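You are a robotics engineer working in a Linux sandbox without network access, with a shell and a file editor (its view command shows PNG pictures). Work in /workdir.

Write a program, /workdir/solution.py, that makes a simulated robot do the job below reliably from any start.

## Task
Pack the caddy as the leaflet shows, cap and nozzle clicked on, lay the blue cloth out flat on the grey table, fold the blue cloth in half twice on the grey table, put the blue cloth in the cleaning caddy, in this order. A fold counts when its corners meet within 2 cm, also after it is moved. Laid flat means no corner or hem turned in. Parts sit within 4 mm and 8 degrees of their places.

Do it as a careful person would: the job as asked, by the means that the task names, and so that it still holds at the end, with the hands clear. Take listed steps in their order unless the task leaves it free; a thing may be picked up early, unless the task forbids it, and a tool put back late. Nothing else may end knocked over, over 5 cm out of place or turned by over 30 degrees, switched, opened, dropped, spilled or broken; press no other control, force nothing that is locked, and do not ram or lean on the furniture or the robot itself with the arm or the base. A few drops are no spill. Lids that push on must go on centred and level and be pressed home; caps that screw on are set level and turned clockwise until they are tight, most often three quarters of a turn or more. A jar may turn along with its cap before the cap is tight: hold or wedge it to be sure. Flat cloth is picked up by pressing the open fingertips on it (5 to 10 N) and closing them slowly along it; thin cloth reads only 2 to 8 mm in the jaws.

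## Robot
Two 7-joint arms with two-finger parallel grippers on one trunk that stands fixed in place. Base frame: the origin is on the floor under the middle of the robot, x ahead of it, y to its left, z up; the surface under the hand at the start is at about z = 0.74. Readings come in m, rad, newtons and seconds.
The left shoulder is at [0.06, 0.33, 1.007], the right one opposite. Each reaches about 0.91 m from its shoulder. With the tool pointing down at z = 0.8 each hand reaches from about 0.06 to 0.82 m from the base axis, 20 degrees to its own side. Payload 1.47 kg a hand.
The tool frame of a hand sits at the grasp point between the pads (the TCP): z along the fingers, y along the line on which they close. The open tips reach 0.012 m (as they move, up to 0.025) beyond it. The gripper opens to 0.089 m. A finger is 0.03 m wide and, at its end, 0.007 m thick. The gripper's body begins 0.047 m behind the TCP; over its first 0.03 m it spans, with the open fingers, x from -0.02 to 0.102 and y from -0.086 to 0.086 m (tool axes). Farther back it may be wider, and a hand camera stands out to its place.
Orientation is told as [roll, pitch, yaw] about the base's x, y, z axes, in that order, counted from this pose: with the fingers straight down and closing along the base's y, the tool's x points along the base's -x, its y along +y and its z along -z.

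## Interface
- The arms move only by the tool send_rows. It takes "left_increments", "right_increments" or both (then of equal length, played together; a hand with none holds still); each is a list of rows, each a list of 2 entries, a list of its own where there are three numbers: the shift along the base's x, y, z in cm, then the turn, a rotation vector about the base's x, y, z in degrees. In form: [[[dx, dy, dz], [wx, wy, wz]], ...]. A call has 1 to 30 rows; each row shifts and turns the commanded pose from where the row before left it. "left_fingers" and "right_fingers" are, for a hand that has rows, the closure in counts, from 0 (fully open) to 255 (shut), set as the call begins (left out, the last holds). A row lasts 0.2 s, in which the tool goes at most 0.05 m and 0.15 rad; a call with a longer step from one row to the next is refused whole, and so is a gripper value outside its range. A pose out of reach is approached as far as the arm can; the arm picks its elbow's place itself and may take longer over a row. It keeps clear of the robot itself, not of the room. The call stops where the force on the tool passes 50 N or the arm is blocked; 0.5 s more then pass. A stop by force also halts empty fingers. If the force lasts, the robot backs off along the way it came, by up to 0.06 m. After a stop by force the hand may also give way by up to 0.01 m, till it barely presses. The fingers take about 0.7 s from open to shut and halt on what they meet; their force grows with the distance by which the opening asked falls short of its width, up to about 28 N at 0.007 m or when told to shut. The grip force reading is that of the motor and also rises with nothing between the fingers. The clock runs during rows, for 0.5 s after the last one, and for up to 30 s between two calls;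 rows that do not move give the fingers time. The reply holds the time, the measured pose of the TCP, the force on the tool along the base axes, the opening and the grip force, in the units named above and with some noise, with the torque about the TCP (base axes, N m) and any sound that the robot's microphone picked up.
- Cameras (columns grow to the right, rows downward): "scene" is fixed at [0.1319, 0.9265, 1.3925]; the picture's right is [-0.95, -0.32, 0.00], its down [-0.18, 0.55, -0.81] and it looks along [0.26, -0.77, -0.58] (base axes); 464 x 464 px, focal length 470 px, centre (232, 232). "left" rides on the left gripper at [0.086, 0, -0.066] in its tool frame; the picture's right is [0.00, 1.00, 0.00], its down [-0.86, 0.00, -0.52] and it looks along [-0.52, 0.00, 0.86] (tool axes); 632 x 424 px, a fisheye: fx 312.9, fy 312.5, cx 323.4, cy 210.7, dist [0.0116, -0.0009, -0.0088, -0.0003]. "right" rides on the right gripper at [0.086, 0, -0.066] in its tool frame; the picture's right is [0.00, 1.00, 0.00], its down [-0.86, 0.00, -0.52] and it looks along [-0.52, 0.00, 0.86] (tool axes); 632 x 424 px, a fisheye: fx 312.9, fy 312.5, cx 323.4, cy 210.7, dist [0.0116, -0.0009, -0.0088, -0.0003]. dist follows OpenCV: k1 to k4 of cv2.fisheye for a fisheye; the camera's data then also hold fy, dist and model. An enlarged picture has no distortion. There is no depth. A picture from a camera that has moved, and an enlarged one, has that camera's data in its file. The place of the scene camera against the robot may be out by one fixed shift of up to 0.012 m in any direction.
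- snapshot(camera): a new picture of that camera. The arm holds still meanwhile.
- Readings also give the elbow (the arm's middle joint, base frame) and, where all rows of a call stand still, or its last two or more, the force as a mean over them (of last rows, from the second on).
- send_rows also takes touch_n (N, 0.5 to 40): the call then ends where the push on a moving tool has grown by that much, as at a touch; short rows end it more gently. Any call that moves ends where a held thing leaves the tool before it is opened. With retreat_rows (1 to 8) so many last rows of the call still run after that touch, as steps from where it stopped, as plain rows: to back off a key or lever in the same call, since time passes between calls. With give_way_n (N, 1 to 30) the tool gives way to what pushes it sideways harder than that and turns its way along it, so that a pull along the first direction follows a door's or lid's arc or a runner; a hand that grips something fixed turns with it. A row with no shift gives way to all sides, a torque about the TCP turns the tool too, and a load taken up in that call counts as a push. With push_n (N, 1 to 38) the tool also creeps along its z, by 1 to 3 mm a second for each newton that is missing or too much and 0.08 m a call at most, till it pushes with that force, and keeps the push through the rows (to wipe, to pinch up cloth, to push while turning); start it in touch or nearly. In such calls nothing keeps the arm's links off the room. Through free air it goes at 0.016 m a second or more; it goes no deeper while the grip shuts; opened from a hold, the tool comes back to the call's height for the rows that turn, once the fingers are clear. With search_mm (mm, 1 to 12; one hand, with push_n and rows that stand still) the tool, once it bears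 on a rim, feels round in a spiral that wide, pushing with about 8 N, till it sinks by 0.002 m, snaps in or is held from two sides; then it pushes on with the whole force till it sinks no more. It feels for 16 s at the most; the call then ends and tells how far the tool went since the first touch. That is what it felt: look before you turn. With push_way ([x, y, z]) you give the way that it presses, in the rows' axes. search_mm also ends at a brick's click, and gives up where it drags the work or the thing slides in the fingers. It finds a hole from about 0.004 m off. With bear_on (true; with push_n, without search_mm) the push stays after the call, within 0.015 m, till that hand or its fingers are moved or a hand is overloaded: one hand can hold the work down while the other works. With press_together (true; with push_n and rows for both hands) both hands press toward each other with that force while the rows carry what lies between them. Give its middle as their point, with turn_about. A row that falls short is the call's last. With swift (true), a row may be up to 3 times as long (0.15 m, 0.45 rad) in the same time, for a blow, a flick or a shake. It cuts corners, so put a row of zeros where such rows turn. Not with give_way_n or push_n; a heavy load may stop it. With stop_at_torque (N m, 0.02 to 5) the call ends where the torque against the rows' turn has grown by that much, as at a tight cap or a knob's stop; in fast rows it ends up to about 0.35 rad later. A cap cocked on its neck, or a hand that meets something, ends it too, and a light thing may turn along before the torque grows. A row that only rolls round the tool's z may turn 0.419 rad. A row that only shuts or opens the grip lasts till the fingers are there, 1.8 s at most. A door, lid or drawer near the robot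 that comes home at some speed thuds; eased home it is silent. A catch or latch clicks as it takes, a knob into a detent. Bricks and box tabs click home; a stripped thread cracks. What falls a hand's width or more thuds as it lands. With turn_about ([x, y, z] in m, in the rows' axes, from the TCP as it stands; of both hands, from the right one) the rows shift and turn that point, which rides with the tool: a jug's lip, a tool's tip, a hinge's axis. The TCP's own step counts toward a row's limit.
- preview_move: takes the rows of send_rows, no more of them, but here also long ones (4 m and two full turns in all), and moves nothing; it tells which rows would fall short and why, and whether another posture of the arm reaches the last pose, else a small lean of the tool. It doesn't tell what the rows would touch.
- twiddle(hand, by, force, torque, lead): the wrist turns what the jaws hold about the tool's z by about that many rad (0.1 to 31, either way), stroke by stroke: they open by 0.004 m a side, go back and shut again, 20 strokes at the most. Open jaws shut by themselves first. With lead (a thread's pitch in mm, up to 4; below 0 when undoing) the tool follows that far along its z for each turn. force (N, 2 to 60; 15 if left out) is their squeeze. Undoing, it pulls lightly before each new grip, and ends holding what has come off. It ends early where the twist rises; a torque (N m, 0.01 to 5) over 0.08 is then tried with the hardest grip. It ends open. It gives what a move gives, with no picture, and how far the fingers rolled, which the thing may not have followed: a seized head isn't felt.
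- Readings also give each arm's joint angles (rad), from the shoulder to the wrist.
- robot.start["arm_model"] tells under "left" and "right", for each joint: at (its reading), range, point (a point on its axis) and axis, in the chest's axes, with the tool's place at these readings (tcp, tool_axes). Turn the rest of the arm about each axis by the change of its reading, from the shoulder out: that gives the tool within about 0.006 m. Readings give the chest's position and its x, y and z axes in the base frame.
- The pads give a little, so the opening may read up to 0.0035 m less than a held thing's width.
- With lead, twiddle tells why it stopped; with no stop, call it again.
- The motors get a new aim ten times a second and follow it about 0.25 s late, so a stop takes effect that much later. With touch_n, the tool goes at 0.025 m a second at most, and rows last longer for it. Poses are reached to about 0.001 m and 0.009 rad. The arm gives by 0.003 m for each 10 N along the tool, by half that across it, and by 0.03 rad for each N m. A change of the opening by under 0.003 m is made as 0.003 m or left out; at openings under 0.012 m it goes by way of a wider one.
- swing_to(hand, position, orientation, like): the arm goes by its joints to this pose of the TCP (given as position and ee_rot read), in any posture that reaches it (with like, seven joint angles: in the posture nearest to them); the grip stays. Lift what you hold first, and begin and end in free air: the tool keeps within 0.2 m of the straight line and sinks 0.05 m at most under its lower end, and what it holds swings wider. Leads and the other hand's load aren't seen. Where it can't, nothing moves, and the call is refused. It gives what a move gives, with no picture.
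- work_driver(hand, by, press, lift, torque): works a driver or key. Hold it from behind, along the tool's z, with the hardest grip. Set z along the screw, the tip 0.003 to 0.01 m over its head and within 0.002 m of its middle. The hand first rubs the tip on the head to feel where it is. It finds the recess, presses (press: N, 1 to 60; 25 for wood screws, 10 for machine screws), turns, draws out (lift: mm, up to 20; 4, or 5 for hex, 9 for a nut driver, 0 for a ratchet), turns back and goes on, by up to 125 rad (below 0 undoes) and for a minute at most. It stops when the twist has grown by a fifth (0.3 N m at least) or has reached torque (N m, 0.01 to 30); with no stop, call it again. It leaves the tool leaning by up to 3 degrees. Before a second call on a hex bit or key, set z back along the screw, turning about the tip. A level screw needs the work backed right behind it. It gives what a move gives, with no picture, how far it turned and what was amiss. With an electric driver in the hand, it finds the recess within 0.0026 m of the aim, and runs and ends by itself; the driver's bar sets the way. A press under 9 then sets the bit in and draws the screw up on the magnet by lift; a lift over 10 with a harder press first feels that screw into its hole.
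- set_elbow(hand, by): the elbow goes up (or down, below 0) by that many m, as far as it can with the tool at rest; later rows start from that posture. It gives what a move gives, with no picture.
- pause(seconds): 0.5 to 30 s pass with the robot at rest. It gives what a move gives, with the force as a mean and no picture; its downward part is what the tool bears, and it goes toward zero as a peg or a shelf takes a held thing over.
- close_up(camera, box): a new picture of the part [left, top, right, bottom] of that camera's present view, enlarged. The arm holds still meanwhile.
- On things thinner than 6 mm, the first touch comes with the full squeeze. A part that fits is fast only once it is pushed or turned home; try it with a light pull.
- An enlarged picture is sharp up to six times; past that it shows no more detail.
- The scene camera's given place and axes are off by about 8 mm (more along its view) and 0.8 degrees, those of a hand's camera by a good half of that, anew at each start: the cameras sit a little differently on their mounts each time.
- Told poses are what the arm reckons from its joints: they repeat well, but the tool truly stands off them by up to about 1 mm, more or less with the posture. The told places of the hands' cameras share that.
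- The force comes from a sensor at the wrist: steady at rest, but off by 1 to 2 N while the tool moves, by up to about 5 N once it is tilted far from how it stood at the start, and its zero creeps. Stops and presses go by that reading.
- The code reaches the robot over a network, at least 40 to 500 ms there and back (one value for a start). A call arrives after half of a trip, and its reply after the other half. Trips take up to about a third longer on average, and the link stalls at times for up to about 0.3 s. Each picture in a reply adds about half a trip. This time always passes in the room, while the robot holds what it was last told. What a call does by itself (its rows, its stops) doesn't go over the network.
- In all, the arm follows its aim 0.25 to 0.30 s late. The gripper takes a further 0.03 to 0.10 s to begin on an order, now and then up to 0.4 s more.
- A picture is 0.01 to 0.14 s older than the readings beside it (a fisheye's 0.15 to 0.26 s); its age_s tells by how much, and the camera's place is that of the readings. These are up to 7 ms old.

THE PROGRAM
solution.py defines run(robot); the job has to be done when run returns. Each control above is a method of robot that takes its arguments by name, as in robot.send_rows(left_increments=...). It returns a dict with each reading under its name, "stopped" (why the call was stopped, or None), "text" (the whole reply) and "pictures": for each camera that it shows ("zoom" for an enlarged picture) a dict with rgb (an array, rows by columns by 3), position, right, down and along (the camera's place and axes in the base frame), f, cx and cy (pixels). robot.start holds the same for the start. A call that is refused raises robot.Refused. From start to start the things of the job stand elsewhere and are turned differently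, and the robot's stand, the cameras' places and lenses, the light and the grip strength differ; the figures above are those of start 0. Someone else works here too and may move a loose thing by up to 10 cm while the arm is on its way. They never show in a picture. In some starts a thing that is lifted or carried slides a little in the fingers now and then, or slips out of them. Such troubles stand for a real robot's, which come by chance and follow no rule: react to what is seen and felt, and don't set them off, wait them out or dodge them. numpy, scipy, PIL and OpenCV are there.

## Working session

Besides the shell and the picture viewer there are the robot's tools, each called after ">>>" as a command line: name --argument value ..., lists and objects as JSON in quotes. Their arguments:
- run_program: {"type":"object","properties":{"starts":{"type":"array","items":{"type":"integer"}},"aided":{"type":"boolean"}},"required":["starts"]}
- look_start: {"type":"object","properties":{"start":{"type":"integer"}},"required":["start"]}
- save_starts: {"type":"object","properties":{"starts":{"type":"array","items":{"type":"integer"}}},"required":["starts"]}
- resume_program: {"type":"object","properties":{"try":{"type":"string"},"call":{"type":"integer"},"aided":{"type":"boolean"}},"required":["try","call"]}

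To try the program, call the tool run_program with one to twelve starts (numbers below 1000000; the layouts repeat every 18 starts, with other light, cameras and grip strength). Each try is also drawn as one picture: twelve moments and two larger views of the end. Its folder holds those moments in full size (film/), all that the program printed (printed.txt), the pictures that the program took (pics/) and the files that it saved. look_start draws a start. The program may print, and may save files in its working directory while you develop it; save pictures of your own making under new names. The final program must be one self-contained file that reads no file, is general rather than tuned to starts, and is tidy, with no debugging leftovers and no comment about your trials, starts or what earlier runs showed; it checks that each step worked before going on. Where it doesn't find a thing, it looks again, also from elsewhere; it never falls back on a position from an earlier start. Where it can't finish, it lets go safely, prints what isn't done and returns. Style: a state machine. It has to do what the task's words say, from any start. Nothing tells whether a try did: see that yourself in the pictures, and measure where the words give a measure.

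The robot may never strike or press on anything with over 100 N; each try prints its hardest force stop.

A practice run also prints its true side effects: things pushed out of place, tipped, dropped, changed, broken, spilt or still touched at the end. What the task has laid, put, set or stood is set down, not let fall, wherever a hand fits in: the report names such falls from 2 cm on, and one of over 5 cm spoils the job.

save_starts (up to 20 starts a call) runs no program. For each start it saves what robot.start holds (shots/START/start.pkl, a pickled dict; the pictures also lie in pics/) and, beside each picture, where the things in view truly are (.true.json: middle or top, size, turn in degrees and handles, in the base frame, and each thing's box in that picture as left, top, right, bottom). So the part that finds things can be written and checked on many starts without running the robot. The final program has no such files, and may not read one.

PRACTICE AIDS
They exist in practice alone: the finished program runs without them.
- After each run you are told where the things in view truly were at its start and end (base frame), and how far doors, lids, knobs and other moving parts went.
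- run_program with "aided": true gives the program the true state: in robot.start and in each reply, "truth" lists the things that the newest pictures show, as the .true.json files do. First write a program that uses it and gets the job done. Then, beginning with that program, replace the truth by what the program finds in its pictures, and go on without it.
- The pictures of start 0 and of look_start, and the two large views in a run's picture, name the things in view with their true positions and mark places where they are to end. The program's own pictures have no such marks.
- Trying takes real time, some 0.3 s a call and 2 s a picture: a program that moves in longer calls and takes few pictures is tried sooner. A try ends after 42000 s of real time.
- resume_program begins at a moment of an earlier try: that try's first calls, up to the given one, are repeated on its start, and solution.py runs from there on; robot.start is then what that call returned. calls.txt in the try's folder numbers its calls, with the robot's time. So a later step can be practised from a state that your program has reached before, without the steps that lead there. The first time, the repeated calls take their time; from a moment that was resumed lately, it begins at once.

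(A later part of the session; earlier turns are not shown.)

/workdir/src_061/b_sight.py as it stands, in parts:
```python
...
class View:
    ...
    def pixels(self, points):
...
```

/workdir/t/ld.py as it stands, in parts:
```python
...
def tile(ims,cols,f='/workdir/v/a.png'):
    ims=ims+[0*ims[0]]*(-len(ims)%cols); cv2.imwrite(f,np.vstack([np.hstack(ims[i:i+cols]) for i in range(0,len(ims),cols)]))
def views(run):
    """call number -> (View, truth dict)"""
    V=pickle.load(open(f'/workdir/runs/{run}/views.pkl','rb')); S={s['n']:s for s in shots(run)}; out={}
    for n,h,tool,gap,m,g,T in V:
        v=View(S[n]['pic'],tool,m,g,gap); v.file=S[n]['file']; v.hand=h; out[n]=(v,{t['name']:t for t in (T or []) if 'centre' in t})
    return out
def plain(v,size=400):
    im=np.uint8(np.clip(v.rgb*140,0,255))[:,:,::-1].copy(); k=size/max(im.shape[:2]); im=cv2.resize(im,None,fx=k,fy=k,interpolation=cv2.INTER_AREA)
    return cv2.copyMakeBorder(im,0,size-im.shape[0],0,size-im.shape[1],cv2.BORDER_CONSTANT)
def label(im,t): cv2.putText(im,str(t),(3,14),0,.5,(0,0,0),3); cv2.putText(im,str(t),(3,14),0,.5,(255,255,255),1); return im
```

```bash
cd /workdir && cat src/c_parts.py
```

```text
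# ---------------------------------------------------------------- the parts

class Part:
    """A round part: its profile as (height, radius, colour up to the next ring) in mm, how it can rest, the image
    in which its edges show best, the score that a true fit reaches, and how closely its edges follow the profile."""

    def __init__(self, name, profile, tilts, edge_image, fair_fit=0.42, finest=0.0009):
        self.name, self.tilts, self.edge_image = name, np.radians(tilts), edge_image
        self.fair_fit, self.finest = fair_fit, finest
        self.heights, self.radii = np.array([ring[:2] for ring in profile]).T / 1000
        self.colours = [ring[2] for ring in profile[:-1]]
        self.edged = [colour not in (None, "white") for colour in self.colours]
        self.length, self.radius = self.heights.max(), self.radii.max()

    def radius_at(self, height):
        return float(np.interp(height, self.heights[1:-1], self.radii[1:-1]))

    def rise(self, axis):
        """The height of its middle over its lowest point."""
        heights = (self.heights - self.length / 2) * axis[2] - self.radii * np.linalg.norm(axis[:2])
        return float(-heights.min())


def redness(view, inside):
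    return view.rgb @ np.float32([0.5, -1, 0.5])


def greenness(view, inside):
    return -redness(view, inside)


def blackness(view, inside):
    """Falls from a black part to whatever is beside it, but no further from its shadow to the lit table."""
    light = view.rgb.max(2)
    own = np.median(light[inside]) if inside.any() else 0.3
    return -0.6 * np.log(np.clip(light, 0.05, 1.6 * own + 0.03))


def lack_of_blue(view, inside):
    return -view.rgb[..., 2]


SPRAY = Part("spray", [(0, 0, "green"), (0, 16, "green"), (2, 18, "green"), (37, 18, "white"), (70.5, 18.3, "green"),
                       (77, 18.3, "green"), (83, 13.5, "green"), (83, 11, "white"), (94.5, 11, "white"),
                       (94.5, 6.8, "white"), (107, 6.8, "white"), (107, 0, None)], (0, 90), greenness)
BLOWER = Part("blower", [(0, 0, "red"), (0, 17.3, "red"), (2.5, 20.3, "red"), (28, 20.3, "red"), (40, 25.2, "red"),
                         (60, 25.2, "red"), (66, 22.5, "red"), (82, 9.4, "red"), (85, 9.4, "red"), (85, 3.8, None),
                         (95, 3.8, None), (95, 0, None)], (0, 82.6), redness)
CAP = Part("cap", [(0, 0, "green"), (0, 13.85, "green"), (28.3, 13.85, "green"), (30, 12.4, "green"), (30, 0, None)],
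           (0, 90, 180), greenness)
NOZZLE = Part("nozzle", [(0, 0, "dark"), (0, 7.15, "dark"), (15, 7.15, "dark"), (45.8, 2, "dark"), (45.8, 0, None)],
              (100, 0), blackness, 0.55)
BRUSH = Part("brush", [(0, 0, None), (0, 8, None), (15, 8, "yellow"), (66, 8, None), (83, 8, "dark"),
                       (106, 12.1, "dark"), (114, 5.6, "dark"), (114, 0, None)], (0, 88), lack_of_blue, 0.55, 0.002)
PARTS = (SPRAY, BRUSH, BLOWER, CAP, NOZZLE)


@dataclass
class Placed:
    """A part at a place: its middle, the direction of its top, and how well the picture bore that out."""
    part: Part
    centre: np.ndarray
    axis: np.ndarray
    score: float = 1.0

    def at(self, height):
        return self.centre + np.multiply.outer(np.asarray(height) - self.part.length / 2, self.axis)

    @property
    def tilt(self):
        return angle(self.axis, UP)

    def rings(self, count=20):
        first = unit(np.cross(self.axis, [0.13, 0.57, 0.81]))
        turns = np.arange(count)[:, None] * 2 * np.pi / count
        spokes = np.cos(turns) * first + np.sin(turns) * np.cross(self.axis, first)
        return self.at(self.part.heights)[:, None] + self.part.radii[:, None, None] * spokes

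    def moved(self, shift, rotation=np.eye(3)):
        return Placed(self.part, self.centre + shift, rotation @ self.axis, self.score)

    def stencil(self, eye, to_pixels, shape):
        """The number of the profile's section that shows in each pixel, from 1; 0 beside the part."""
        rings = np.int32(np.clip(to_pixels(self.rings()), -2000, 2000) * 16)
        heights = self.part.heights
        level = (eye - self.at(0)) @ self.axis
        image = np.zeros(shape, np.uint8)
        for i in np.argsort(-np.abs((heights[1:] + heights[:-1]) / 2 - level)):
            cv2.fillConvexPoly(image, cv2.convexHull(rings[i:i + 2].reshape(-1, 2)), int(i) + 1, shift=4)
        return image

    def cover(self, view):
        return self.stencil(view.origin, view.pixels, view.rgb.shape[:2]) > 0

    def outline(self, view, floor=0.0, hidden=False):
        """Points and normals of the coloured sections' silhouette, as far as it shows above that height."""
        h, r = self.part.heights, self.part.radii
        level = (view.origin - self.at(0)) @ self.axis
        away = view.origin - self.at(level)
        facing, distance = unit(away), np.linalg.norm(away)
        faces = unit(np.c_[np.diff(h), -np.diff(r)])
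        found = []
        for i, edged in enumerate(self.part.edged):
            foreshortened = (h[i + 1] - h[i]) * distance / np.hypot(distance, level - h[i])
            count = int(np.hypot(foreshortened, r[i + 1] - r[i]) / 0.002)
            for s in (np.arange(count) + 0.5) / max(count, 1) if edged and faces[i, 0] > 0.1 else ():
                height, radius = h[i] + s * (h[i + 1] - h[i]), r[i] + s * (r[i + 1] - r[i])
                cosine = faces[i] @ (radius, height - level) / (faces[i, 0] * distance)
                if abs(cosine) < 1:
                    found += [(height, radius, side * np.arccos(cosine), *faces[i]) for side in (1, -1)]
            for phi in np.arange(0.5, int(3000 * r[i])) * 2 * np.pi / max(int(3000 * r[i]), 1) if i else ():
                sight = np.array([distance * np.cos(phi) - r[i], level - h[i]])
                if edged and self.part.edged[i - 1] and (faces[i - 1] @ sight) * (faces[i] @ sight) < 0:
                    normal = np.array([sight[1], -sight[0]])
                    found.append((h[i], r[i], phi, *(normal * np.sign(normal @ (faces[i - 1] + faces[i])))))
        height, radius, phi, outwards, upwards = np.array(found).T
        spokes = np.outer(np.cos(phi), facing) + np.outer(np.sin(phi), np.cross(self.axis, facing))
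        points = self.at(height) + radius[:, None] * spokes
        normals = unit(outwards[:, None] * spokes + np.outer(upwards, self.axis))
        beside = points + 2.5 * view.grain(self.centre) * normals
        free = view.sample(self.cover(view) | view.fingers | hidden, beside) < 0.5
        return points[free & (points[:, 2] > floor)], normals[free & (points[:, 2] > floor)]


def resting(part, tilt, azimuth, support, view, point):
    """The part at rest in that way, with its middle on the line of sight to the point."""
    axis = np.cos(tilt) * UP + np.sin(tilt) * heading(azimuth)
    ray = point - view.origin
    return Placed(part, view.origin + ray * (support + part.rise(axis) - view.origin[2]) / ray[2], axis)


def ways_to_rest(part, supports):
    for tilt in part.tilts:
        yield from product((tilt,), np.arange(24) * np.pi / 12 if 0 < tilt < 3 else (0.0,), supports)


def match_shapes(part, view, evidence, seed, supports):
    """Every way for the part to rest near that point, scored by how it covers its colours; best first."""
    cell, sight = part.length / 32, unit(seed - view.origin)
    across = unit(np.cross(sight, view.axes[1]))
    plane = np.array([across, np.cross(sight, across)])

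    def to_cells(points):
        rays = points - view.origin
        return rays @ plane.T / (rays @ sight)[..., None] * np.linalg.norm(seed - view.origin) / cell + 32

    grid = seed + (np.dstack(np.meshgrid(np.arange(101), np.arange(101))) - 50) * cell @ plane
    unseen = np.nan_to_num(view.sample(view.fingers | (~view.on_table & (part is NOZZLE)), grid), nan=1.0)
    seen = {colour: np.nan_to_num(view.sample(image, grid)) for colour, image in evidence.items()}
    matches = []
    for tilt, azimuth, support in ways_to_rest(part, supports):
        sections = resting(part, tilt, azimuth, support, view, seed).stencil(view.origin, to_cells, (65, 65))
        around = cv2.dilate(np.uint8(sections > 0), np.ones((9, 9))) > 0
        score, area = 0.0, 1.0
        for colour in evidence:
            inside = np.array([False] + [own == colour for own in part.colours])[sections]
            score += cv2.matchTemplate(seen[colour], np.float32(inside * 2.0 - around), cv2.TM_CCORR)
            score += cv2.matchTemplate(unseen, np.float32(inside * 0.25), cv2.TM_CCORR)
            area += inside.sum()
        _, best, _, (column, row) = cv2.minMaxLoc(score, np.uint8(around[50:13:-1, 50:13:-1]))
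        placed = resting(part, tilt, azimuth, support, view, grid[row + 32, column + 32])
        matches.append(replace(placed, score=best / area))
    return sorted(matches, key=lambda placed: -placed.score)


def in_work_area(point):
    """On the table, and short of the leaflet and the basket."""
    x, y = point[:2]
    return NEAR_EDGE - 0.03 < x < (FAR_EDGE if y > -0.2 else 0.69) and abs(y) < 0.72


def spot(part, view, room, near=None):
    """Rough places of the part in a picture, each as its list of matches."""
    taken = view.fingers | room.hides(view, but=part)
    evidence = {colour: view.coloured(colour) & ~taken for colour in dict.fromkeys(part.colours[::-1]) if colour}
    width = max(1, int(min(0.25 * part.radius, 0.003) / view.grain(view.on_level(view.size / 2, TABLE))))
    seeds = []
    for colour in (colour for colour in evidence if colour != "white"):
        solid = cv2.morphologyEx(np.uint8(evidence[colour]), cv2.MORPH_OPEN, np.ones((width, width)))
        _, _, stats, middles = cv2.connectedComponentsWithStats(solid)
        for pixels, middle in zip(stats[1:, cv2.CC_STAT_AREA], middles[1:]):
            for height in (0.02, 0.09) if part is SPRAY or part is BRUSH and colour == "dark" else (0.02,):
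                seed = view.on_level(middle, TABLE + height)
                share = pixels * view.grain(seed) ** 2 / (part.radius * min(part.length, 4 * part.radius))
                close = near is None or np.linalg.norm((seed - near)[:2]) < 0.14
                if close and 0.15 < share < 6 and in_work_area(seed):
                    seeds.append((abs(np.log(share / 1.3)) + (colour == "dark"), seed))
    seeds = [seed for _, seed in sorted(seeds, key=lambda pair: pair[0])[:8]]
    places = [match_shapes(part, view, evidence, seed, room.supports(seed, 0.05)) for seed in seeds]
    places = [[placed for placed in matches if in_work_area(placed.centre) and room.bears(placed, 0.012)]
              for matches in places]
    for matches in places:
        matches[:3] = sorted(matches[:3], key=lambda placed: -placed.score - 0.05 * room.bears(placed, 0.004))
    return [matches for matches in places if matches and matches[0].score > 0.3]


def merit(placed):
    """A rough match's score, made up for what the parts of several colours lose by them."""
    return placed.score * (1.65 if placed.part in (SPRAY, BRUSH) else 1.0)


def sightings(parts, view, room, near=None):
    """Rough places of these parts, the likeliest first; none overlaps a better one of its part, or another's best."""
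    kept, claims = [], []
    for matches in sorted((m for part in parts for m in spot(part, view, room, near)), key=lambda m: -merit(m[0])):
        part, cover = matches[0].part, matches[0].cover(view)
        rivals = [claim for claim, only in claims if only in (None, part)]
        if all((cover & claim).sum() < 0.35 * min(cover.sum(), claim.sum()) for claim in rivals):
            claims.append((cover, part if any(known[0].part is part for known in kept) else None))
            kept.append(matches)
    return kept


def ruled_out(placed, view, seen):
    """Whether the close view that shows the seen part has no room for that other one, or shows its place bare."""
    spine, other_spine = (p.at(np.linspace(0.15, 0.85, 9) * p.part.length) for p in (placed, seen))
    if np.linalg.norm(spine[:, None] - other_spine, axis=-1).min() < 0.6 * (placed.part.radius + seen.part.radius):
        return True
    shown = view.sample(view.fingers | seen.cover(view), spine) < 0.5
    own = np.any([view.coloured(colour) for colour in set(placed.part.colours) - {None}], axis=0)
    width = int(0.016 / view.grain(placed.centre))
    return shown.all() and not (view.sample(cv2.dilate(np.uint8(own), np.ones((width, width))), spine) > 0.5).any()


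def settle(placed, view, plane=np.eye(3), step=0.0):
    """Slides and turns a roughly placed part in a plane, to where most of its outline meets some edge."""
    points, normals = placed.outline(view)
    if len(points) < 12:
        return placed
    image, every = placed.part.edge_image(view, placed.cover(view)), len(points) // 45 + 1
    step = max(view.grain(placed.centre), placed.part.length / 100, step)
    shifts = step * np.array(list(product(range(-9, 10), repeat=2))) @ plane[:2]
    best = (0.0, placed)
    for yaw in np.radians(range(-14, 15, 2)) if abs(placed.axis @ plane[2]) < 0.9 else (0.0,):
        R = turn(yaw * plane[2])
        tried = placed.centre + (points[::every] - placed.centre) @ R.T + shifts[:, None]
        across = 0.8 * step * normals[::every] @ R.T
        fall = np.nan_to_num(view.sample(image, tried - across) - view.sample(image, tried + across))
        scores = np.sqrt(np.clip(np.maximum(fall, -0.5 * fall), 0, 0.15)).mean(1)
        if scores.max() > best[0]:
            best = (scores.max(), placed.moved(shifts[scores.argmax()], R))
    return best[1]


def fit_outline(start, view, shifts, turns, farthest=0.004, **shown):
    """Moves a placed part onto its edges. The priors hold it to its start: each row is a direction over its spread."""
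    placed, image = start, start.part.edge_image(view, start.cover(view))
    for reach in np.geomspace(farthest, start.part.finest, 5 if farthest > 0.002 else 3):
        reach = max(reach, 2.5 * view.grain(start.centre))
        points, normals = placed.outline(view, **shown)
        if len(points) < 12:
            return replace(start, score=0.0)
        leans = np.cross(placed.axis, turns)
        prior_rows = np.r_[np.c_[shifts, 0 * shifts], np.c_[0 * leans, leans], np.eye(6) * np.repeat([30, 1], 3)]
        prior_misses = np.r_[shifts @ (start.centre - placed.centre), turns @ (start.axis - placed.axis), [0] * 6]
        equations = edge_equations(view, image, points, normals, placed.centre, reach, 0.03)
        step, met = robust_solution(*equations, reach / 6, prior_rows, prior_misses)
        placed = replace(placed.moved(step[:3], turn(step[3:])), score=met)
    return placed


def fit_resting(start, view):
    level = np.eye(3)[:2] if abs(start.axis[2]) > 0.99 else UP[None]
    return fit_outline(settle(start, view), view, UP[None] / 0.0002, level / 0.004, start.part.length / 40)


def by_edges(expected, view, room):
    """Rough matches close to where the part is expected, found by its edges where light or shadow blurs its colours."""
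    colour, rise = expected.part.colours[2], expected.part.rise(expected.axis)
    own = np.array([False] + [section == colour for section in expected.part.colours])
    axes = (expected.axis, expected.axis * [-1, -1, 1]) if abs(expected.axis[2]) < 0.5 else (expected.axis,)
    others = [at_height(expected.centre, support + rise) for support in room.supports(expected.centre, 0.012)]
    centres = [expected.centre] + [centre for centre in others if abs(centre[2] - expected.centre[2]) > 0.012]
    matches = [settle(Placed(expected.part, *place, 0.45), view, step=0.0015) for place in product(centres, axes)]
    covers = [own[placed.stencil(view.origin, view.pixels, view.rgb.shape[:2])] for placed in matches]
    return [placed for placed, cover in zip(matches, covers) if view.coloured(colour)[cover].sum() > 0.35 * cover.sum()]


def shows_shoulder(bottle, view):
    """Whether the picture has the bottle's colour where its shoulder should be."""
    ring = bottle.at(0.076) + 0.85 * bottle.part.radius_at(0.076) * SPOKES
    return np.mean(view.sample(view.coloured(bottle.part.colours[0]), ring) > 0.5) > 0.25


def wrong_way_round(cap, view):
    """Whether the picture has the cap's hollow end, with its deeper and uneven green, where the closed one should be,
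    or the reverse. Ends that are seen edge on tell nothing."""
    facing = unit(view.origin - cap.centre) @ cap.axis
    spokes = unit(cap.rings(48)[1] - cap.at(0))
    disc = cap.at(CAP.length * (facing > 0)) + np.linspace(0.001, 0.008, 6)[:, None, None] * spokes
    end = view.sample(view.rgb, disc)
    whole = view.rgb[cap.cover(view) & view.coloured("green")]
    if abs(facing) < 0.25 or len(whole) < 50 or np.isnan(end).any():
        return False
    deeper = np.percentile(end[..., 0] / end[..., 1], 30) < 0.73 * np.percentile(whole[:, 0] / whole[:, 1], 70)
    uneven = np.percentile(end[..., 1], 70) > 1.35 * np.percentile(end[..., 1], 20)
    return (deeper or uneven) == (facing > 0)


def propped_up(placed, view, room):
    """A lying part with its top end lifted on to the board, if that is where the end appears."""
    part = placed.part
    heights = np.array([[TABLE + part.radii[1]], [BOARD_TOP + part.radii[-2]]])
    foot, tip = view.on_level(view.pixels(placed.at([0, part.length])), heights)
    floors = look_up(room.floors(), np.array([foot, tip]))
    if abs(placed.axis[2]) > 0.3 or not np.allclose(floors, [TABLE, BOARD_TOP]):
        return replace(placed, score=0.0)
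    return fit_resting(Placed(part, (foot + tip) / 2, unit(tip - foot)), view)


def askew_in(hole, part, view):
    """The part with its foot in that hole, sunk or stuck, leaning the way that best covers its colours."""
    colours = sorted(set(part.colours) - {None})
    kinds = np.array([0] + [0 if own is None else 1 + colours.index(own) for own in part.colours])
    seen = np.select([view.coloured(colour) for colour in colours], 1 + np.arange(len(colours)))[::2, ::2]

    def agreement(placed):
        sections = placed.stencil(view.origin, lambda points: view.pixels(points) / 2, seen.shape)
        shown = kinds[sections] * ~view.fingers[::2, ::2]
        return 3 * (seen[shown > 0] == shown[shown > 0]).sum() - (shown > 0).sum()

    axes = [unit([x, y, 1]) for x, y in product(np.linspace(-0.4, 0.4, 21), repeat=2) if np.hypot(x, y) < 0.41]
    fits = []
    for foot in (HOLE_FLOOR + 0.001, hole[2] - 0.006):
        to_middle = part.length / 2 - np.array([0.005, 0.005, 0])
        leans = (Placed(part, at_height(hole, foot) + to_middle * axis, axis) for axis in axes)
        fits.append(fit_outline(max(leans, key=agreement), view, np.eye(3) / 0.002, np.eye(3) / 0.05))
    sunk, stuck = fits
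    return stuck if stuck.score > sunk.score + 0.15 else sunk


def pin_down(matches, view, room):
    """The exact place of a part from its rough matches."""
    kinds = {}
    for placed in matches:
        forward = placed.axis[:2] @ matches[0].axis[:2] >= 0
        kinds.setdefault((round(placed.tilt, 2), round(placed.centre[2], 3), forward), placed)
    fits = [fit_resting(placed, view) for placed in kinds.values() if placed.score > matches[0].score - 0.35]
    best = max(fits, key=lambda placed: placed.score + 0.3 * room.bears(placed, 0.003))
    propped = propped_up(best, view, room)
    if propped.score > max(best.score - 0.03, 0.4):
        return propped
    if best.score < 0.45:
        loose = fit_outline(best, view, UP[None] / 0.01, np.eye(3) / 0.3)
        best = replace(loose, score=loose.score - 0.15) if loose.score > best.score + 0.2 else best
    if best.part is CAP and wrong_way_round(best, view):
        best = replace(fit_resting(replace(best, axis=-best.axis), view), score=best.score)
    return best


# ---------------------------------------------------------------- the caddy and the board

class Slab:
    """A flat wooden thing, in its own frame: its outline, its pockets, its round holes and its pegs."""

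    def __init__(self, top, colour, outline, pockets=(), holes=(), pegs=()):
        self.top, self.colour, self.outline = top, colour, self.corners(*outline)
        self.pockets, self.holes, self.pegs = [self.corners(*pocket) for pocket in pockets], holes, pegs
        points, outward = [], []
        for corners, way in [(self.outline, 1)] + [(pocket, -1) for pocket in self.pockets]:
            for a, b in zip(corners, np.roll(corners, -1, 0)):
                shares = np.linspace(0.05, 0.95, int(np.linalg.norm(b - a) / 0.012) + 4)
                points += list(a + shares[:, None] * (b - a))
                outward += [way * unit(np.cross(b - a, UP))] * len(shares)
        for x, y, radius in holes if pockets else ():
            points += list([x, y, 0] + radius * SPOKES)
            outward += list(-SPOKES)
        self.edge_points, self.edge_outward = np.array(points), np.array(outward)

    @staticmethod
    def corners(left, near, right, far):
        return np.array([[left, near, 0], [right, near, 0], [right, far, 0], [left, far, 0]])


SPOKES = np.array([heading(a) for a in np.arange(20) * np.pi / 10])
HOLES = {SPRAY: (-0.085, 0.118, 0.0195), BRUSH: (0.0, 0.118, 0.0091), BLOWER: (0.085, 0.118, 0.0215)}
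CADDY = Slab(CADDY_TOP, "tan", (-0.123, -0.155, 0.123, 0.155), [(-0.118, -0.15, 0.118, 0.078)], HOLES.values())
BOARD = Slab(BOARD_TOP, "wood", (-0.04, -0.16, 0.04, 0.16), holes=[(0, 0, 0.009)], pegs=[(0, 0.06, 0), (0, -0.06, 0)])


@dataclass
class Laid:
    """A slab on the table, by the middle of its top and its turn, and how well the picture bore that out."""
    slab: Slab
    centre: np.ndarray
    yaw: float
    score: float = 1.0

    def place(self, own):
        return self.centre + np.asarray(own, float) @ turn(self.yaw * UP).T

    def own(self, point):
        return (np.asarray(point, float) - self.centre) @ turn(self.yaw * UP)


def wood_image(view):
    return view.rgb @ np.float32([0.8, 0.4, -0.5])


def spot_slab(slab, view, room):
    """A slab's rough place: its edges are tried at every turn round the patch that best fills its outline."""
    cell = 0.004
    grid = np.dstack([*np.meshgrid(np.arange(0.0, 1.0, cell), np.arange(-0.95, 0.75, cell)), np.zeros((425, 250))])
    grid += slab.top * UP
    wood = np.nan_to_num(view.sample(view.coloured(slab.colour) & ~view.fingers, grid))
    for laid in (laid for known, laid in room.slabs.items() if known is not slab):
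        wood[(np.abs(laid.own(grid)) < laid.slab.outline[2] + 0.01)[..., :2].all(-1)] = 0
    filled = 0.0
    for yaw in np.arange(18) * np.pi / 18:
        corners = Laid(slab, np.zeros(3), yaw).place(slab.outline)[:, :2] / cell + 55
        inside = cv2.fillConvexPoly(np.zeros((111, 111), np.float32), np.int32(corners), 1)
        filled = np.maximum(filled, cv2.filter2D(wood, -1, 2 * inside - cv2.dilate(inside, np.ones((19, 19)))))
    filled[(grid[..., 0] < NEAR_EDGE) | (grid[..., 0] > FAR_EDGE) | (np.abs(grid[..., 1]) > 0.62)] = 0
    image = view.sample(wood_image(view), grid)
    slopes = [np.clip(np.nan_to_num(cv2.Sobel(image, cv2.CV_32F, *order)), -0.8, 0.8) for order in ((1, 0), (0, 1))]
    shifts = np.array(list(product(range(-11, 12), repeat=2)))
    best = Laid(slab, grid[0, 0], 0.0, 0.0)
    while best.score < 0.5 and filled.max() > 0.1 * inside.sum():
        seed = grid[np.unravel_index(filled.argmax(), filled.shape)]
        filled[np.linalg.norm(grid - seed, axis=-1) < 0.2] = 0
        for yaw in np.arange(180) * np.pi / 90:
            cells = np.rint((Laid(slab, seed, yaw).place(slab.edge_points) - grid[0, 0])[:, :2] / cell).astype(int)
            columns, rows = np.clip(cells + shifts[:, None], 0, np.array(image.shape[::-1]) - 1).transpose(2, 0, 1)
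            normals = slab.edge_outward @ turn(yaw * UP).T
            scores = -(slopes[0][rows, columns] * normals[:, 0] + slopes[1][rows, columns] * normals[:, 1]).mean(1)
            if scores.max() > best.score:
                best = Laid(slab, seed + np.r_[shifts[scores.argmax()] * cell, 0], yaw, scores.max())
    return best


def fit_slab(laid, view, hidden):
    """Moves a slab onto its edges; the score is the share of those in view that are met. It may seem to lean a little,
    since the arm doesn't know its own pose exactly."""
    slab, image, lean = laid.slab, wood_image(view), np.zeros(3)
    spread = np.array([0.01, 0.01, 0.001, 0.007, 0.007, 0.05])
    for reach in (0.005, 0.004, 0.0025, 0.0015, 0.001):
        reach = max(reach, 2 * view.grain(laid.centre))
        shown = view.sample(hidden | view.fingers, laid.place(slab.edge_points)) < 0.5
        if shown.sum() < 12:
            return replace(laid, score=0.0)
        R = turn(lean) @ turn(laid.yaw * UP)
        points, outward = laid.centre + slab.edge_points[shown] @ R.T, slab.edge_outward[shown] @ R.T
        normals = across_view(view, points, np.cross(UP, outward), outward)
        equations = edge_equations(view, image, points, normals, laid.centre, reach, 0.03)
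        step, met = robust_solution(*equations, reach / 5, np.diag(1 / spread),
                                    np.r_[0, 0, slab.top - laid.centre[2], -lean] / spread)
        laid, lean = Laid(slab, laid.centre + step[:3], laid.yaw + step[5], met), lean + step[3:] * [1, 1, 0]
    return replace(laid, centre=at_height(laid.centre, slab.top))
```

```bash
cd /workdir && cat src/d_room.py src/e_plan.py
```

```text
# ---------------------------------------------------------------- what stands in the way

CELL = 0.0025
GRID = np.dstack([*np.meshgrid(np.arange(440) * CELL - 0.1, np.arange(760) * CELL - 1.0), np.full((760, 440), TABLE)])


def to_cells(points):
    return (np.asarray(points)[..., :2] - GRID[0, 0, :2]) / CELL


def look_up(image, points):
    cells = np.clip(np.rint(to_cells(points)), 0, np.array(image.shape[::-1]) - 1).astype(int)
    return image[cells[..., 1], cells[..., 0]]


def paint(image, points, value):
    cv2.fillConvexPoly(image, cv2.convexHull(np.int32(16 * to_cells(points).reshape(-1, 2))), float(value), shift=4)
    return image


def widened(image, margin):
    width = 2 * round(margin / CELL) + 1
    shape = cv2.MORPH_ELLIPSE if width < 20 else cv2.MORPH_RECT
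    return cv2.dilate(image, cv2.getStructuringElement(shape, (width, width)) if width > 3 else np.ones((3, 3)))


class Room:
    """What stands on the table, as far as it has been seen, and how high it reaches."""

    def __init__(self, shoulders):
        self.slabs, self.parts, self.packed = {}, {}, set()
        self.cloth, self.cloth_top = np.zeros(GRID.shape[:2], bool), TABLE + 0.075
        x, y = GRID[..., 0], GRID[..., 1]
        basket, desk = 0.1 * ((x > 0.69) & (y < -0.2)), 0.2 * ((x > 0.6) & (y < -0.7))
        robot = 0.33 * ((x < 0.03) & (np.abs(y) < 0.4))
        self.fixed = np.float32(TABLE + np.max([basket, desk, robot], axis=0))
        for shoulder in shoulders:
            paint(self.fixed, shoulder + 0.07 * SPOKES, 0.92)

    def lay(self, laid):
        """Notes a slab's new place; the packed parts go along with the caddy."""
        old = self.slabs.get(laid.slab)
        for part in self.packed if laid.slab is CADDY else ():
            placed = self.parts[part]
            shift = laid.place(old.own(placed.centre)) - placed.centre
            self.parts[part] = placed.moved(shift * [1, 1, 0], turn((laid.yaw - old.yaw) * UP))
        self.slabs[laid.slab] = laid

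    def doubt(self, placed):
        """How much it counts against a sighting that it is far from where the part was last seen, or from the board."""
        known = self.parts.get(placed.part, self.slabs.get(BOARD))
        return 0.0 if known is None else 0.6 * min(np.linalg.norm((placed.centre - known.centre)[:2]), 0.4) ** 1.5

    def floors(self):
        """The height of the table and of the wooden things on it."""
        image = np.full(GRID.shape[:2], TABLE, np.float32)
        for slab, laid in self.slabs.items():
            paint(image, laid.place(slab.outline), slab.top)
            for hollow in slab.pockets + [[x, y, 0] + radius * SPOKES for x, y, radius in slab.holes]:
                paint(image, laid.place(hollow), HOLE_FLOOR)
        return image

    def supports(self, point, radius):
        """The heights that a part near that point may rest at."""
        around = point + radius * np.linspace(0, 1, 7)[:, None, None] * SPOKES
        heights = {round(float(height), 3) for height in np.unique(look_up(self.floors(), around))}
        return sorted(heights | (set(np.arange(TABLE + 0.01, self.cloth_top, 0.02)) if self.on_cloth(point) else set()))

    def on_cloth(self, point):
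        return look_up(self.cloth, point + 0.03 * SPOKES).mean() > 0.45

    def bears(self, placed, within):
        """Whether there is something at the right height under the part's weight."""
        foot = placed.centre[2] - placed.part.rise(placed.axis)
        weight = placed.at(placed.part.length * (0.35 if placed.part is NOZZLE else 0.5))
        if placed.part is BRUSH and placed.axis[2] > 0.9 and abs(foot - HOLE_FLOOR) > 0.003:
            return False
        return self.on_cloth(weight) or bool((np.abs(np.array(self.supports(weight, within)) - foot) < 0.003).any())

    def heights(self, but=(), leaflet_from=0.74, with_cloth=True):
        leaflet = TABLE + np.clip(1.4 * (GRID[..., 0] - leaflet_from), 0, 0.3) * (GRID[..., 1] < 0.27)
        inward = CELL * cv2.distanceTransform(np.uint8(self.cloth), cv2.DIST_L2, 5)
        cloth = np.minimum(TABLE + 0.004 * self.cloth + 1.5 * inward, self.cloth_top if with_cloth else TABLE)
        image = np.float32(np.max([self.floors(), self.fixed, leaflet, cloth], axis=0))
        for slab, laid in self.slabs.items():
            if slab.pegs:
                paint(image, min(laid.place(slab.pegs), key=lambda peg: peg[0]) + 0.004 * SPOKES, slab.top + 0.009)
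        for rings in (placed.rings() for part, placed in self.parts.items() if part not in but):
            for pair in zip(rings, rings[1:]):
                image = np.maximum(image, paint(np.zeros_like(image), np.array(pair), np.max(pair, axis=(0, 1))[2]))
        return image

    def hides(self, view, but=None):
        """Where the packed parts stand in a picture."""
        covers = [self.parts[part].cover(view) for part in self.packed if part is not but]
        width = 2 * round(0.002 / view.grain(view.on_level(view.size / 2, TABLE))) + 1
        return cv2.dilate(np.uint8(np.any(covers + [0 * view.fingers], axis=0)), np.ones((width, width))) > 0

    def see_cloth(self, view):
        level = GRID + 0.015 * UP
        shown = view.sample(view.fingers, level) < 0.5
        blue = np.uint8(view.sample(view.coloured("blue") & view.on_table, level) > 0.5)
        self.cloth[shown] = cv2.morphologyEx(blue, cv2.MORPH_OPEN, np.ones((3, 3)))[shown] > 0


def box_points(xs, ys, zs, spacing):
    return np.array(list(product(*(np.linspace(a, b, int(abs(b - a) / spacing) + 2) for a, b in (xs, ys, zs)))))


def hand_shape(narrow, wide):
    """Points on the fingers and on the rest of the hand, in the tool frame, over a range of openings."""
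    tip, inner, outer = tip_length(narrow), narrow / 2, wide / 2
    fingers = box_points((-0.015, 0.015), (inner, outer + 0.0075), (tip - 0.04, tip), 0.009)
    rest = np.r_[box_points((-0.02, 0.02), (outer, outer + 0.042), (-0.075, tip - 0.046), 0.02),
                 box_points((-0.02, 0.102), (0.0, 0.025), (-0.09, -0.047), 0.024),
                 box_points((-0.038, 0.038), (0.0, 0.05), (-0.15, -0.08), 0.026),
                 box_points((-0.042, 0.042), (0.0, 0.04), (-0.29, -0.17), 0.03)]
    return tuple(np.r_[points, points * [1, -1, 1]] for points in (fingers, rest))


class Obstacles:
    """Heights round the table, widened by several margins, and how far a hand keeps above them."""

    def __init__(self, heights):
        self.maps = {margin: widened(heights, margin) for margin in (0.0025, 0.008, 0.02, 0.045)}

    def above(self, points, margin):
        return (points[..., 2] - look_up(self.maps[margin], points)).min(-1)

    def clearance(self, p, R, points, margin):
        """For each pose, the least height over the obstacles of points that ride with the tool."""
        return self.above(p[:, None] + points @ R.transpose(0, 2, 1), margin)

    def arm_clearance(self, arm, q):
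        """The least height over the obstacles of the forearm and of the wrist with its motors."""
        _, _, joints, axes = arm.forward(np.nan_to_num(q))
        wrist, across = joints[:, 5], 0.08 * axes[:, 5]
        ends = (joints[:, 3], wrist), (joints[:, 6] - 0.06 * axes[:, 6], wrist), (wrist - across, wrist + across)
        return self.above(np.concatenate([np.linspace(*pair, 4, axis=1) for pair in ends], axis=1), 0.045) - 0.055


# ---------------------------------------------------------------- how to carry a part

STAND_OFF = 0.065
ENTRY = {SPRAY: 0.024, BRUSH: 0.024, BLOWER: 0.024, CAP: 0.024, NOZZLE: 0.01}
BASES = {CAP: (SPRAY, 0.083), NOZZLE: (BLOWER, 0.085)}


class Grip:
    """A way to hold a part: the angle of its top from the back of the hand towards the camera (degrees), the height
    on the part that lies between the pads, how far behind the tips and towards the camera that is (mm), and a cost."""

    def __init__(self, slant, height, depth, shift=0.0, cost=0.0):
        self.slant, self.cost = np.radians(slant), cost
        self.height, self.depth, self.shift = height / 1000, depth / 1000, shift / 1000

    def width(self, part):
        """The part's greatest width between the pads."""
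        beyond = np.linspace(0, part.length, 50) - self.height
        behind = self.depth + beyond * np.cos(self.slant)
        between = (np.abs(self.shift + beyond * np.sin(self.slant)) < 0.015) & (behind > 0) & (behind < 0.038)
        return 2 * max(part.radius_at(self.height + by) for by in beyond[between])

    def poses(self, placed):
        """Tool poses all round the part that hold it so, with the jaws closing nearly level."""
        axis = placed.axis
        first = unit(np.cross(axis, UP if abs(axis[2]) < 0.95 else heading(0)))
        turns = np.arange(24)[:, None] * np.pi / 12
        y = np.cos(turns) * first + np.sin(turns) * np.cross(axis, first)
        x = np.sin(self.slant) * axis + np.cos(self.slant) * np.cross(axis, y)
        R = np.dstack([x, y, np.cross(x, y)])
        R = R[(np.abs(y[:, 2]) < 0.3) & (R[:, 2, 2] < 0.2) & (x[:, 2] > -0.8)]
        return placed.at(self.height) - R @ [self.shift, 0, tip_length(self.width(placed.part)) - self.depth], R


GRIPS = {
    SPRAY: [Grip(0, 66, 11), Grip(40, 60, 15), Grip(70, 52, 11), Grip(90, 50, 15), Grip(-90, 50, 15)],
    BLOWER: [Grip(0, 50, 12), Grip(40, 50, 15), Grip(65, 50, 16), Grip(82.6, 50, 18), Grip(-82.6, 50, 18)],
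    BRUSH: [Grip(38, 54, 12), Grip(50, 58, 14), Grip(65, 58, 14), Grip(72, 60, 4.5, cost=0.5), Grip(88, 60, 8.5),
            Grip(-88, 60, 8.5)],
    CAP: [Grip(0, 19, 11), Grip(35, 20, 7, cost=0.2), Grip(75, 19, 8.5), Grip(90, 17, 12), Grip(-90, 15, 12),
          Grip(160, 12, 9, -5), Grip(-110, 14, 7, -3), Grip(180, 13, 13), Grip(90, 28, 12, cost=0.4),
          Grip(90, 2, 12, cost=0.4), Grip(-90, 28, 12, cost=0.4), Grip(-90, 2, 12, cost=0.4)],
    NOZZLE: [Grip(-45, 13, 4.6, -10.4), Grip(100, 12, 6.5), Grip(-100, 12, 6.5), Grip(0, 12, 8),
             Grip(100, 0, 8.5, cost=0.3), Grip(-100, 0, 8.5, cost=0.3), Grip(-60, 11, 5.9, -11.6, 0.2),
             Grip(100, 32, 3.2, cost=0.6), Grip(-100, 32, 3.2, cost=0.6)]}


@dataclass
class Hold:
    """A hand at a part: its pose, its joints, how wide it can open there, and what speaks against it."""
    p: np.ndarray
    R: np.ndarray
    q: np.ndarray
    opening: float
    cost: float


@dataclass
class Transfer:
    """One trip of a part: to its seat, or to a free spot where the other hand or another grip takes over."""
    hand: str
    grip: Grip
    pick: Hold
    place: Hold
    target: Placed
    final: bool
    cost: float


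def seat_of(part, room):
    """Where the part belongs."""
    if part in BASES:
        base, height = room.parts[BASES[part][0]], BASES[part][1]
        return Placed(part, base.at(height + part.length / 2), base.axis)
    hole = room.slabs[CADDY].place([*HOLES[part][:2], 0])
    return Placed(part, at_height(hole, HOLE_FLOOR + part.length / 2), UP)


def stand_off(p, R, rise=0.0):
    return p - STAND_OFF * R[..., 2] + rise * UP


class Planner:
    """Finds the cheapest chain of one or two trips that brings a part to its seat."""

    def __init__(self, body, room, part, failed=()):
        self.body, self.part, self.failed = body, part, failed
        self.heights = room.heights((part,), max(0.74, room.parts[part].centre[0] + 0.07))
        self.obstacles = Obstacles(self.heights)
        self.at_seat = Obstacles(room.heights(but=(part, BASES[part][0]))) if part in BASES else self.obstacles
        self.seat = seat_of(part, room)
        self.seats = {(hand, grip): self.holds(hand, grip, [self.seat], self.at_seat, ENTRY[part])[0]
                      for hand, grip in product(HANDS, GRIPS[part])}

    def holds(self, hand, grip, places, obstacles, rise=0.0):
        """For each place of the part, the ways in which that hand can hold it there."""
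        poses = [grip.poses(placed) for placed in places]
        owner = np.repeat(np.arange(len(places)), [len(p) for p, _ in poses])
        p, R = (np.concatenate(column) for column in zip(*poses))
        arm, width, found = self.body.arms[hand], grip.width(self.part), [[] for _ in places]
        (fingers, rest), (wide, wide_rest) = (hand_shape(width, width + extra) for extra in (0.009, 0.02))
        wrists, opposite = p - 0.25 * R[..., 2], self.body.arms[other(hand)].shoulder
        keep = ((np.linalg.norm(wrists - arm.shoulder, axis=1) < 0.73) & (np.hypot(*(wrists - opposite).T[:2]) > 0.25)
                & ((wrists[:, 0] > 0.17) | (np.abs(wrists[:, 1]) > 0.5)))
        p, R, owner = p[keep], R[keep], owner[keep]
        short = np.maximum(-obstacles.clearance(p, R, fingers, 0.0025), 0) / np.maximum(-R[:, 2, 2], 0.01)
        p = p - (short + 0.001 * (short > 0))[:, None] * R[..., 2]
        keep = (short < 0.55 * grip.depth - 0.001) & (obstacles.clearance(p, R, rest, 0.008) > 0.004)
        p, R, owner, short = p[keep], R[keep], owner[keep], short[keep]
        q, back = arm.postures(p, R), stand_off(p, R, rise)
        slack = np.minimum(arm.slack(q), arm.slack(arm.postures(back, R)))
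        height = np.minimum(obstacles.arm_clearance(arm, q), obstacles.clearance(p, R, wide_rest, 0.02) + 0.01)
        roomy = (obstacles.clearance(p, R, wide, 0.008) > -0.0005) & (obstacles.clearance(p, R, wide_rest, 0.008) > 0)
        cost = (3 * np.clip(0.3 - slack, 0, 1) + 15 * np.clip(0.04 - height, 0, 0.04) + 0.5 * ~roomy
                + 0.2 * np.arccos(np.clip(-R[:, 2, 2], -1, 1)) + 1.5 * np.abs(R[:, 2, 1])
                + 2.5 * np.clip(0.45 - q[:, 5], 0, 0.4) + 2 * short / grip.depth)
        for other_hand, place, turned in self.failed:
            alike = (np.linalg.norm(p - place, axis=1) < 0.03) & ((R * turned).sum((1, 2)) > 2.8)
            cost += 2.5 * alike * (other_hand == hand)
        for i in np.flatnonzero((slack > 0.03) & (obstacles.arm_clearance(arm, q) > 0)):
            found[owner[i]].append(Hold(p[i], R[i], q[i], width + (0.02 if roomy[i] else 0.009), cost[i]))
        return found

    def trip(self, hand, grip, picks, places, target, extra=0.0):
        now = self.body.joints(hand)
        trips = [Transfer(hand, grip, pick, place, target, target is self.seat, extra + grip.cost + pick.cost
                          + place.cost + 0.04 * (np.abs(pick.q - now).sum() + np.abs(pick.q - place.q).sum()))
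                 for pick, place in product(picks, places)]
        return min(trips, key=lambda trip: trip.cost, default=None)

    def free_spots(self):
        """A few well spread places on the bare table between the arms, with a cost for being hemmed in."""
        x, y = GRID[..., 0], GRID[..., 1]
        room = CELL * cv2.distanceTransform(np.uint8((self.heights < TABLE + 0.002) & (x > NEAR_EDGE)), cv2.DIST_L2, 5)
        merit = np.minimum(room, 0.1) - 0.15 * np.abs(y) - 0.2 * np.clip(x - 0.5, 0, 1)
        merit[(room < self.part.length / 2 + 0.015) | (x < NEAR_EDGE + 0.065) | (np.abs(y) > 0.3)] = -1
        spots = []
        while merit.max() > -1 and len(spots) < 10:
            cell = np.unravel_index(merit.argmax(), merit.shape)
            spots.append((GRID[cell], 6 * max(0.0, 0.09 - room[cell])))
            merit[np.linalg.norm(GRID - GRID[cell], axis=-1) < 0.06] = -1
        return spots

    def stopovers(self):
        """Ways to leave the part on the table, each with the cost of getting it from there to its seat."""
        tilts = [tilt for tilt in self.part.tilts if tilt < 3 and (tilt > 1 or self.part.radius > 0.013)]
        axes = [np.cos(tilt) * UP + np.sin(tilt) * heading(azimuth)
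                for tilt in tilts for azimuth in (np.arange(12) * np.pi / 6 if tilt else (0.0,))]
        pairs = list(product(self.free_spots(), axes))
        places = [Placed(self.part, spot + self.part.rise(axis) * UP, axis) for (spot, _), axis in pairs]
        costs = np.full(len(places), np.inf)
        for (hand, grip), seats in self.seats.items():
            for i, picks in enumerate(self.holds(hand, grip, places, self.obstacles) if seats and places else ()):
                best = [min(holds, key=lambda hold: hold.cost) for holds in (picks, seats) if holds]
                if picks:
                    onward = grip.cost + best[0].cost + best[1].cost + 0.04 * np.abs(best[0].q - best[1].q).sum()
                    costs[i] = min(costs[i], 0.6 + onward + pairs[i][0][1])
        return [(placed, cost) for placed, cost in zip(places, costs) if cost < np.inf]

    def plan(self, placed, patience):
        """The next trip for the part; the less patience is left, the more a stopover counts against it."""
        picks = {key: self.holds(*key, [placed], self.obstacles)[0] for key in self.seats}
        trips = [self.trip(*key, picks[key], self.seats[key], self.seat) for key in self.seats]
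        if min((trip.cost for trip in trips if trip), default=np.inf) > 1.0:
            stopovers = self.stopovers()
            for key in (key for key in self.seats if picks[key] and stopovers):
                holds = self.holds(*key, [target for target, _ in stopovers], self.obstacles)
                trips += [self.trip(*key, picks[key], places, target, cost + 2.0 * (1 - patience))
                          for places, (target, cost) in zip(holds, stopovers)]
        return min((trip for trip in trips if trip), key=lambda trip: trip.cost, default=None)

    def onward(self, trip, to_seat):
        """A new end for a trip whose part is in the hand already."""
        ends = [(self.seat, 0.0 if to_seat else 9.0, self.seats[trip.hand, trip.grip])]
        stopovers = self.stopovers()
        if stopovers:
            holds = self.holds(trip.hand, trip.grip, [target for target, _ in stopovers], self.obstacles)
            ends += [(*stopover, places) for stopover, places in zip(stopovers, holds)]
        here = replace(trip.pick, q=self.body.joints(trip.hand))
        trips = [self.trip(trip.hand, trip.grip, [here], places, target, cost) for target, cost, places in ends]
        return min((trip for trip in trips if trip), key=lambda trip: trip.cost, default=None)
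```

```bash
cd /workdir && python3 - <<'E'
exec(open('/workdir/t/ld.py').read())
ims=[]
for run,ns in (('062_start138',(46,50,59,65)),('062_start114',(115,117,139,144))):
    V=views(run)
    for n in ns:
        n=min(V,key=lambda k:abs(k-n)); v,T=V[n]; im=plain(v,480); k=480/max(v.size)
        t=T.get('keyboard brush' if '138' in run else 'spray cap')
        if t: q=v.pixels(t['centre'])*k; cv2.circle(im,(int(q[0]),int(q[1])),2,(0,0,255),-1)
        ims.append(label(im,run[9:]+':%d'%n)[:400])
tile(ims,4)
E
```

```text
(no output)
```

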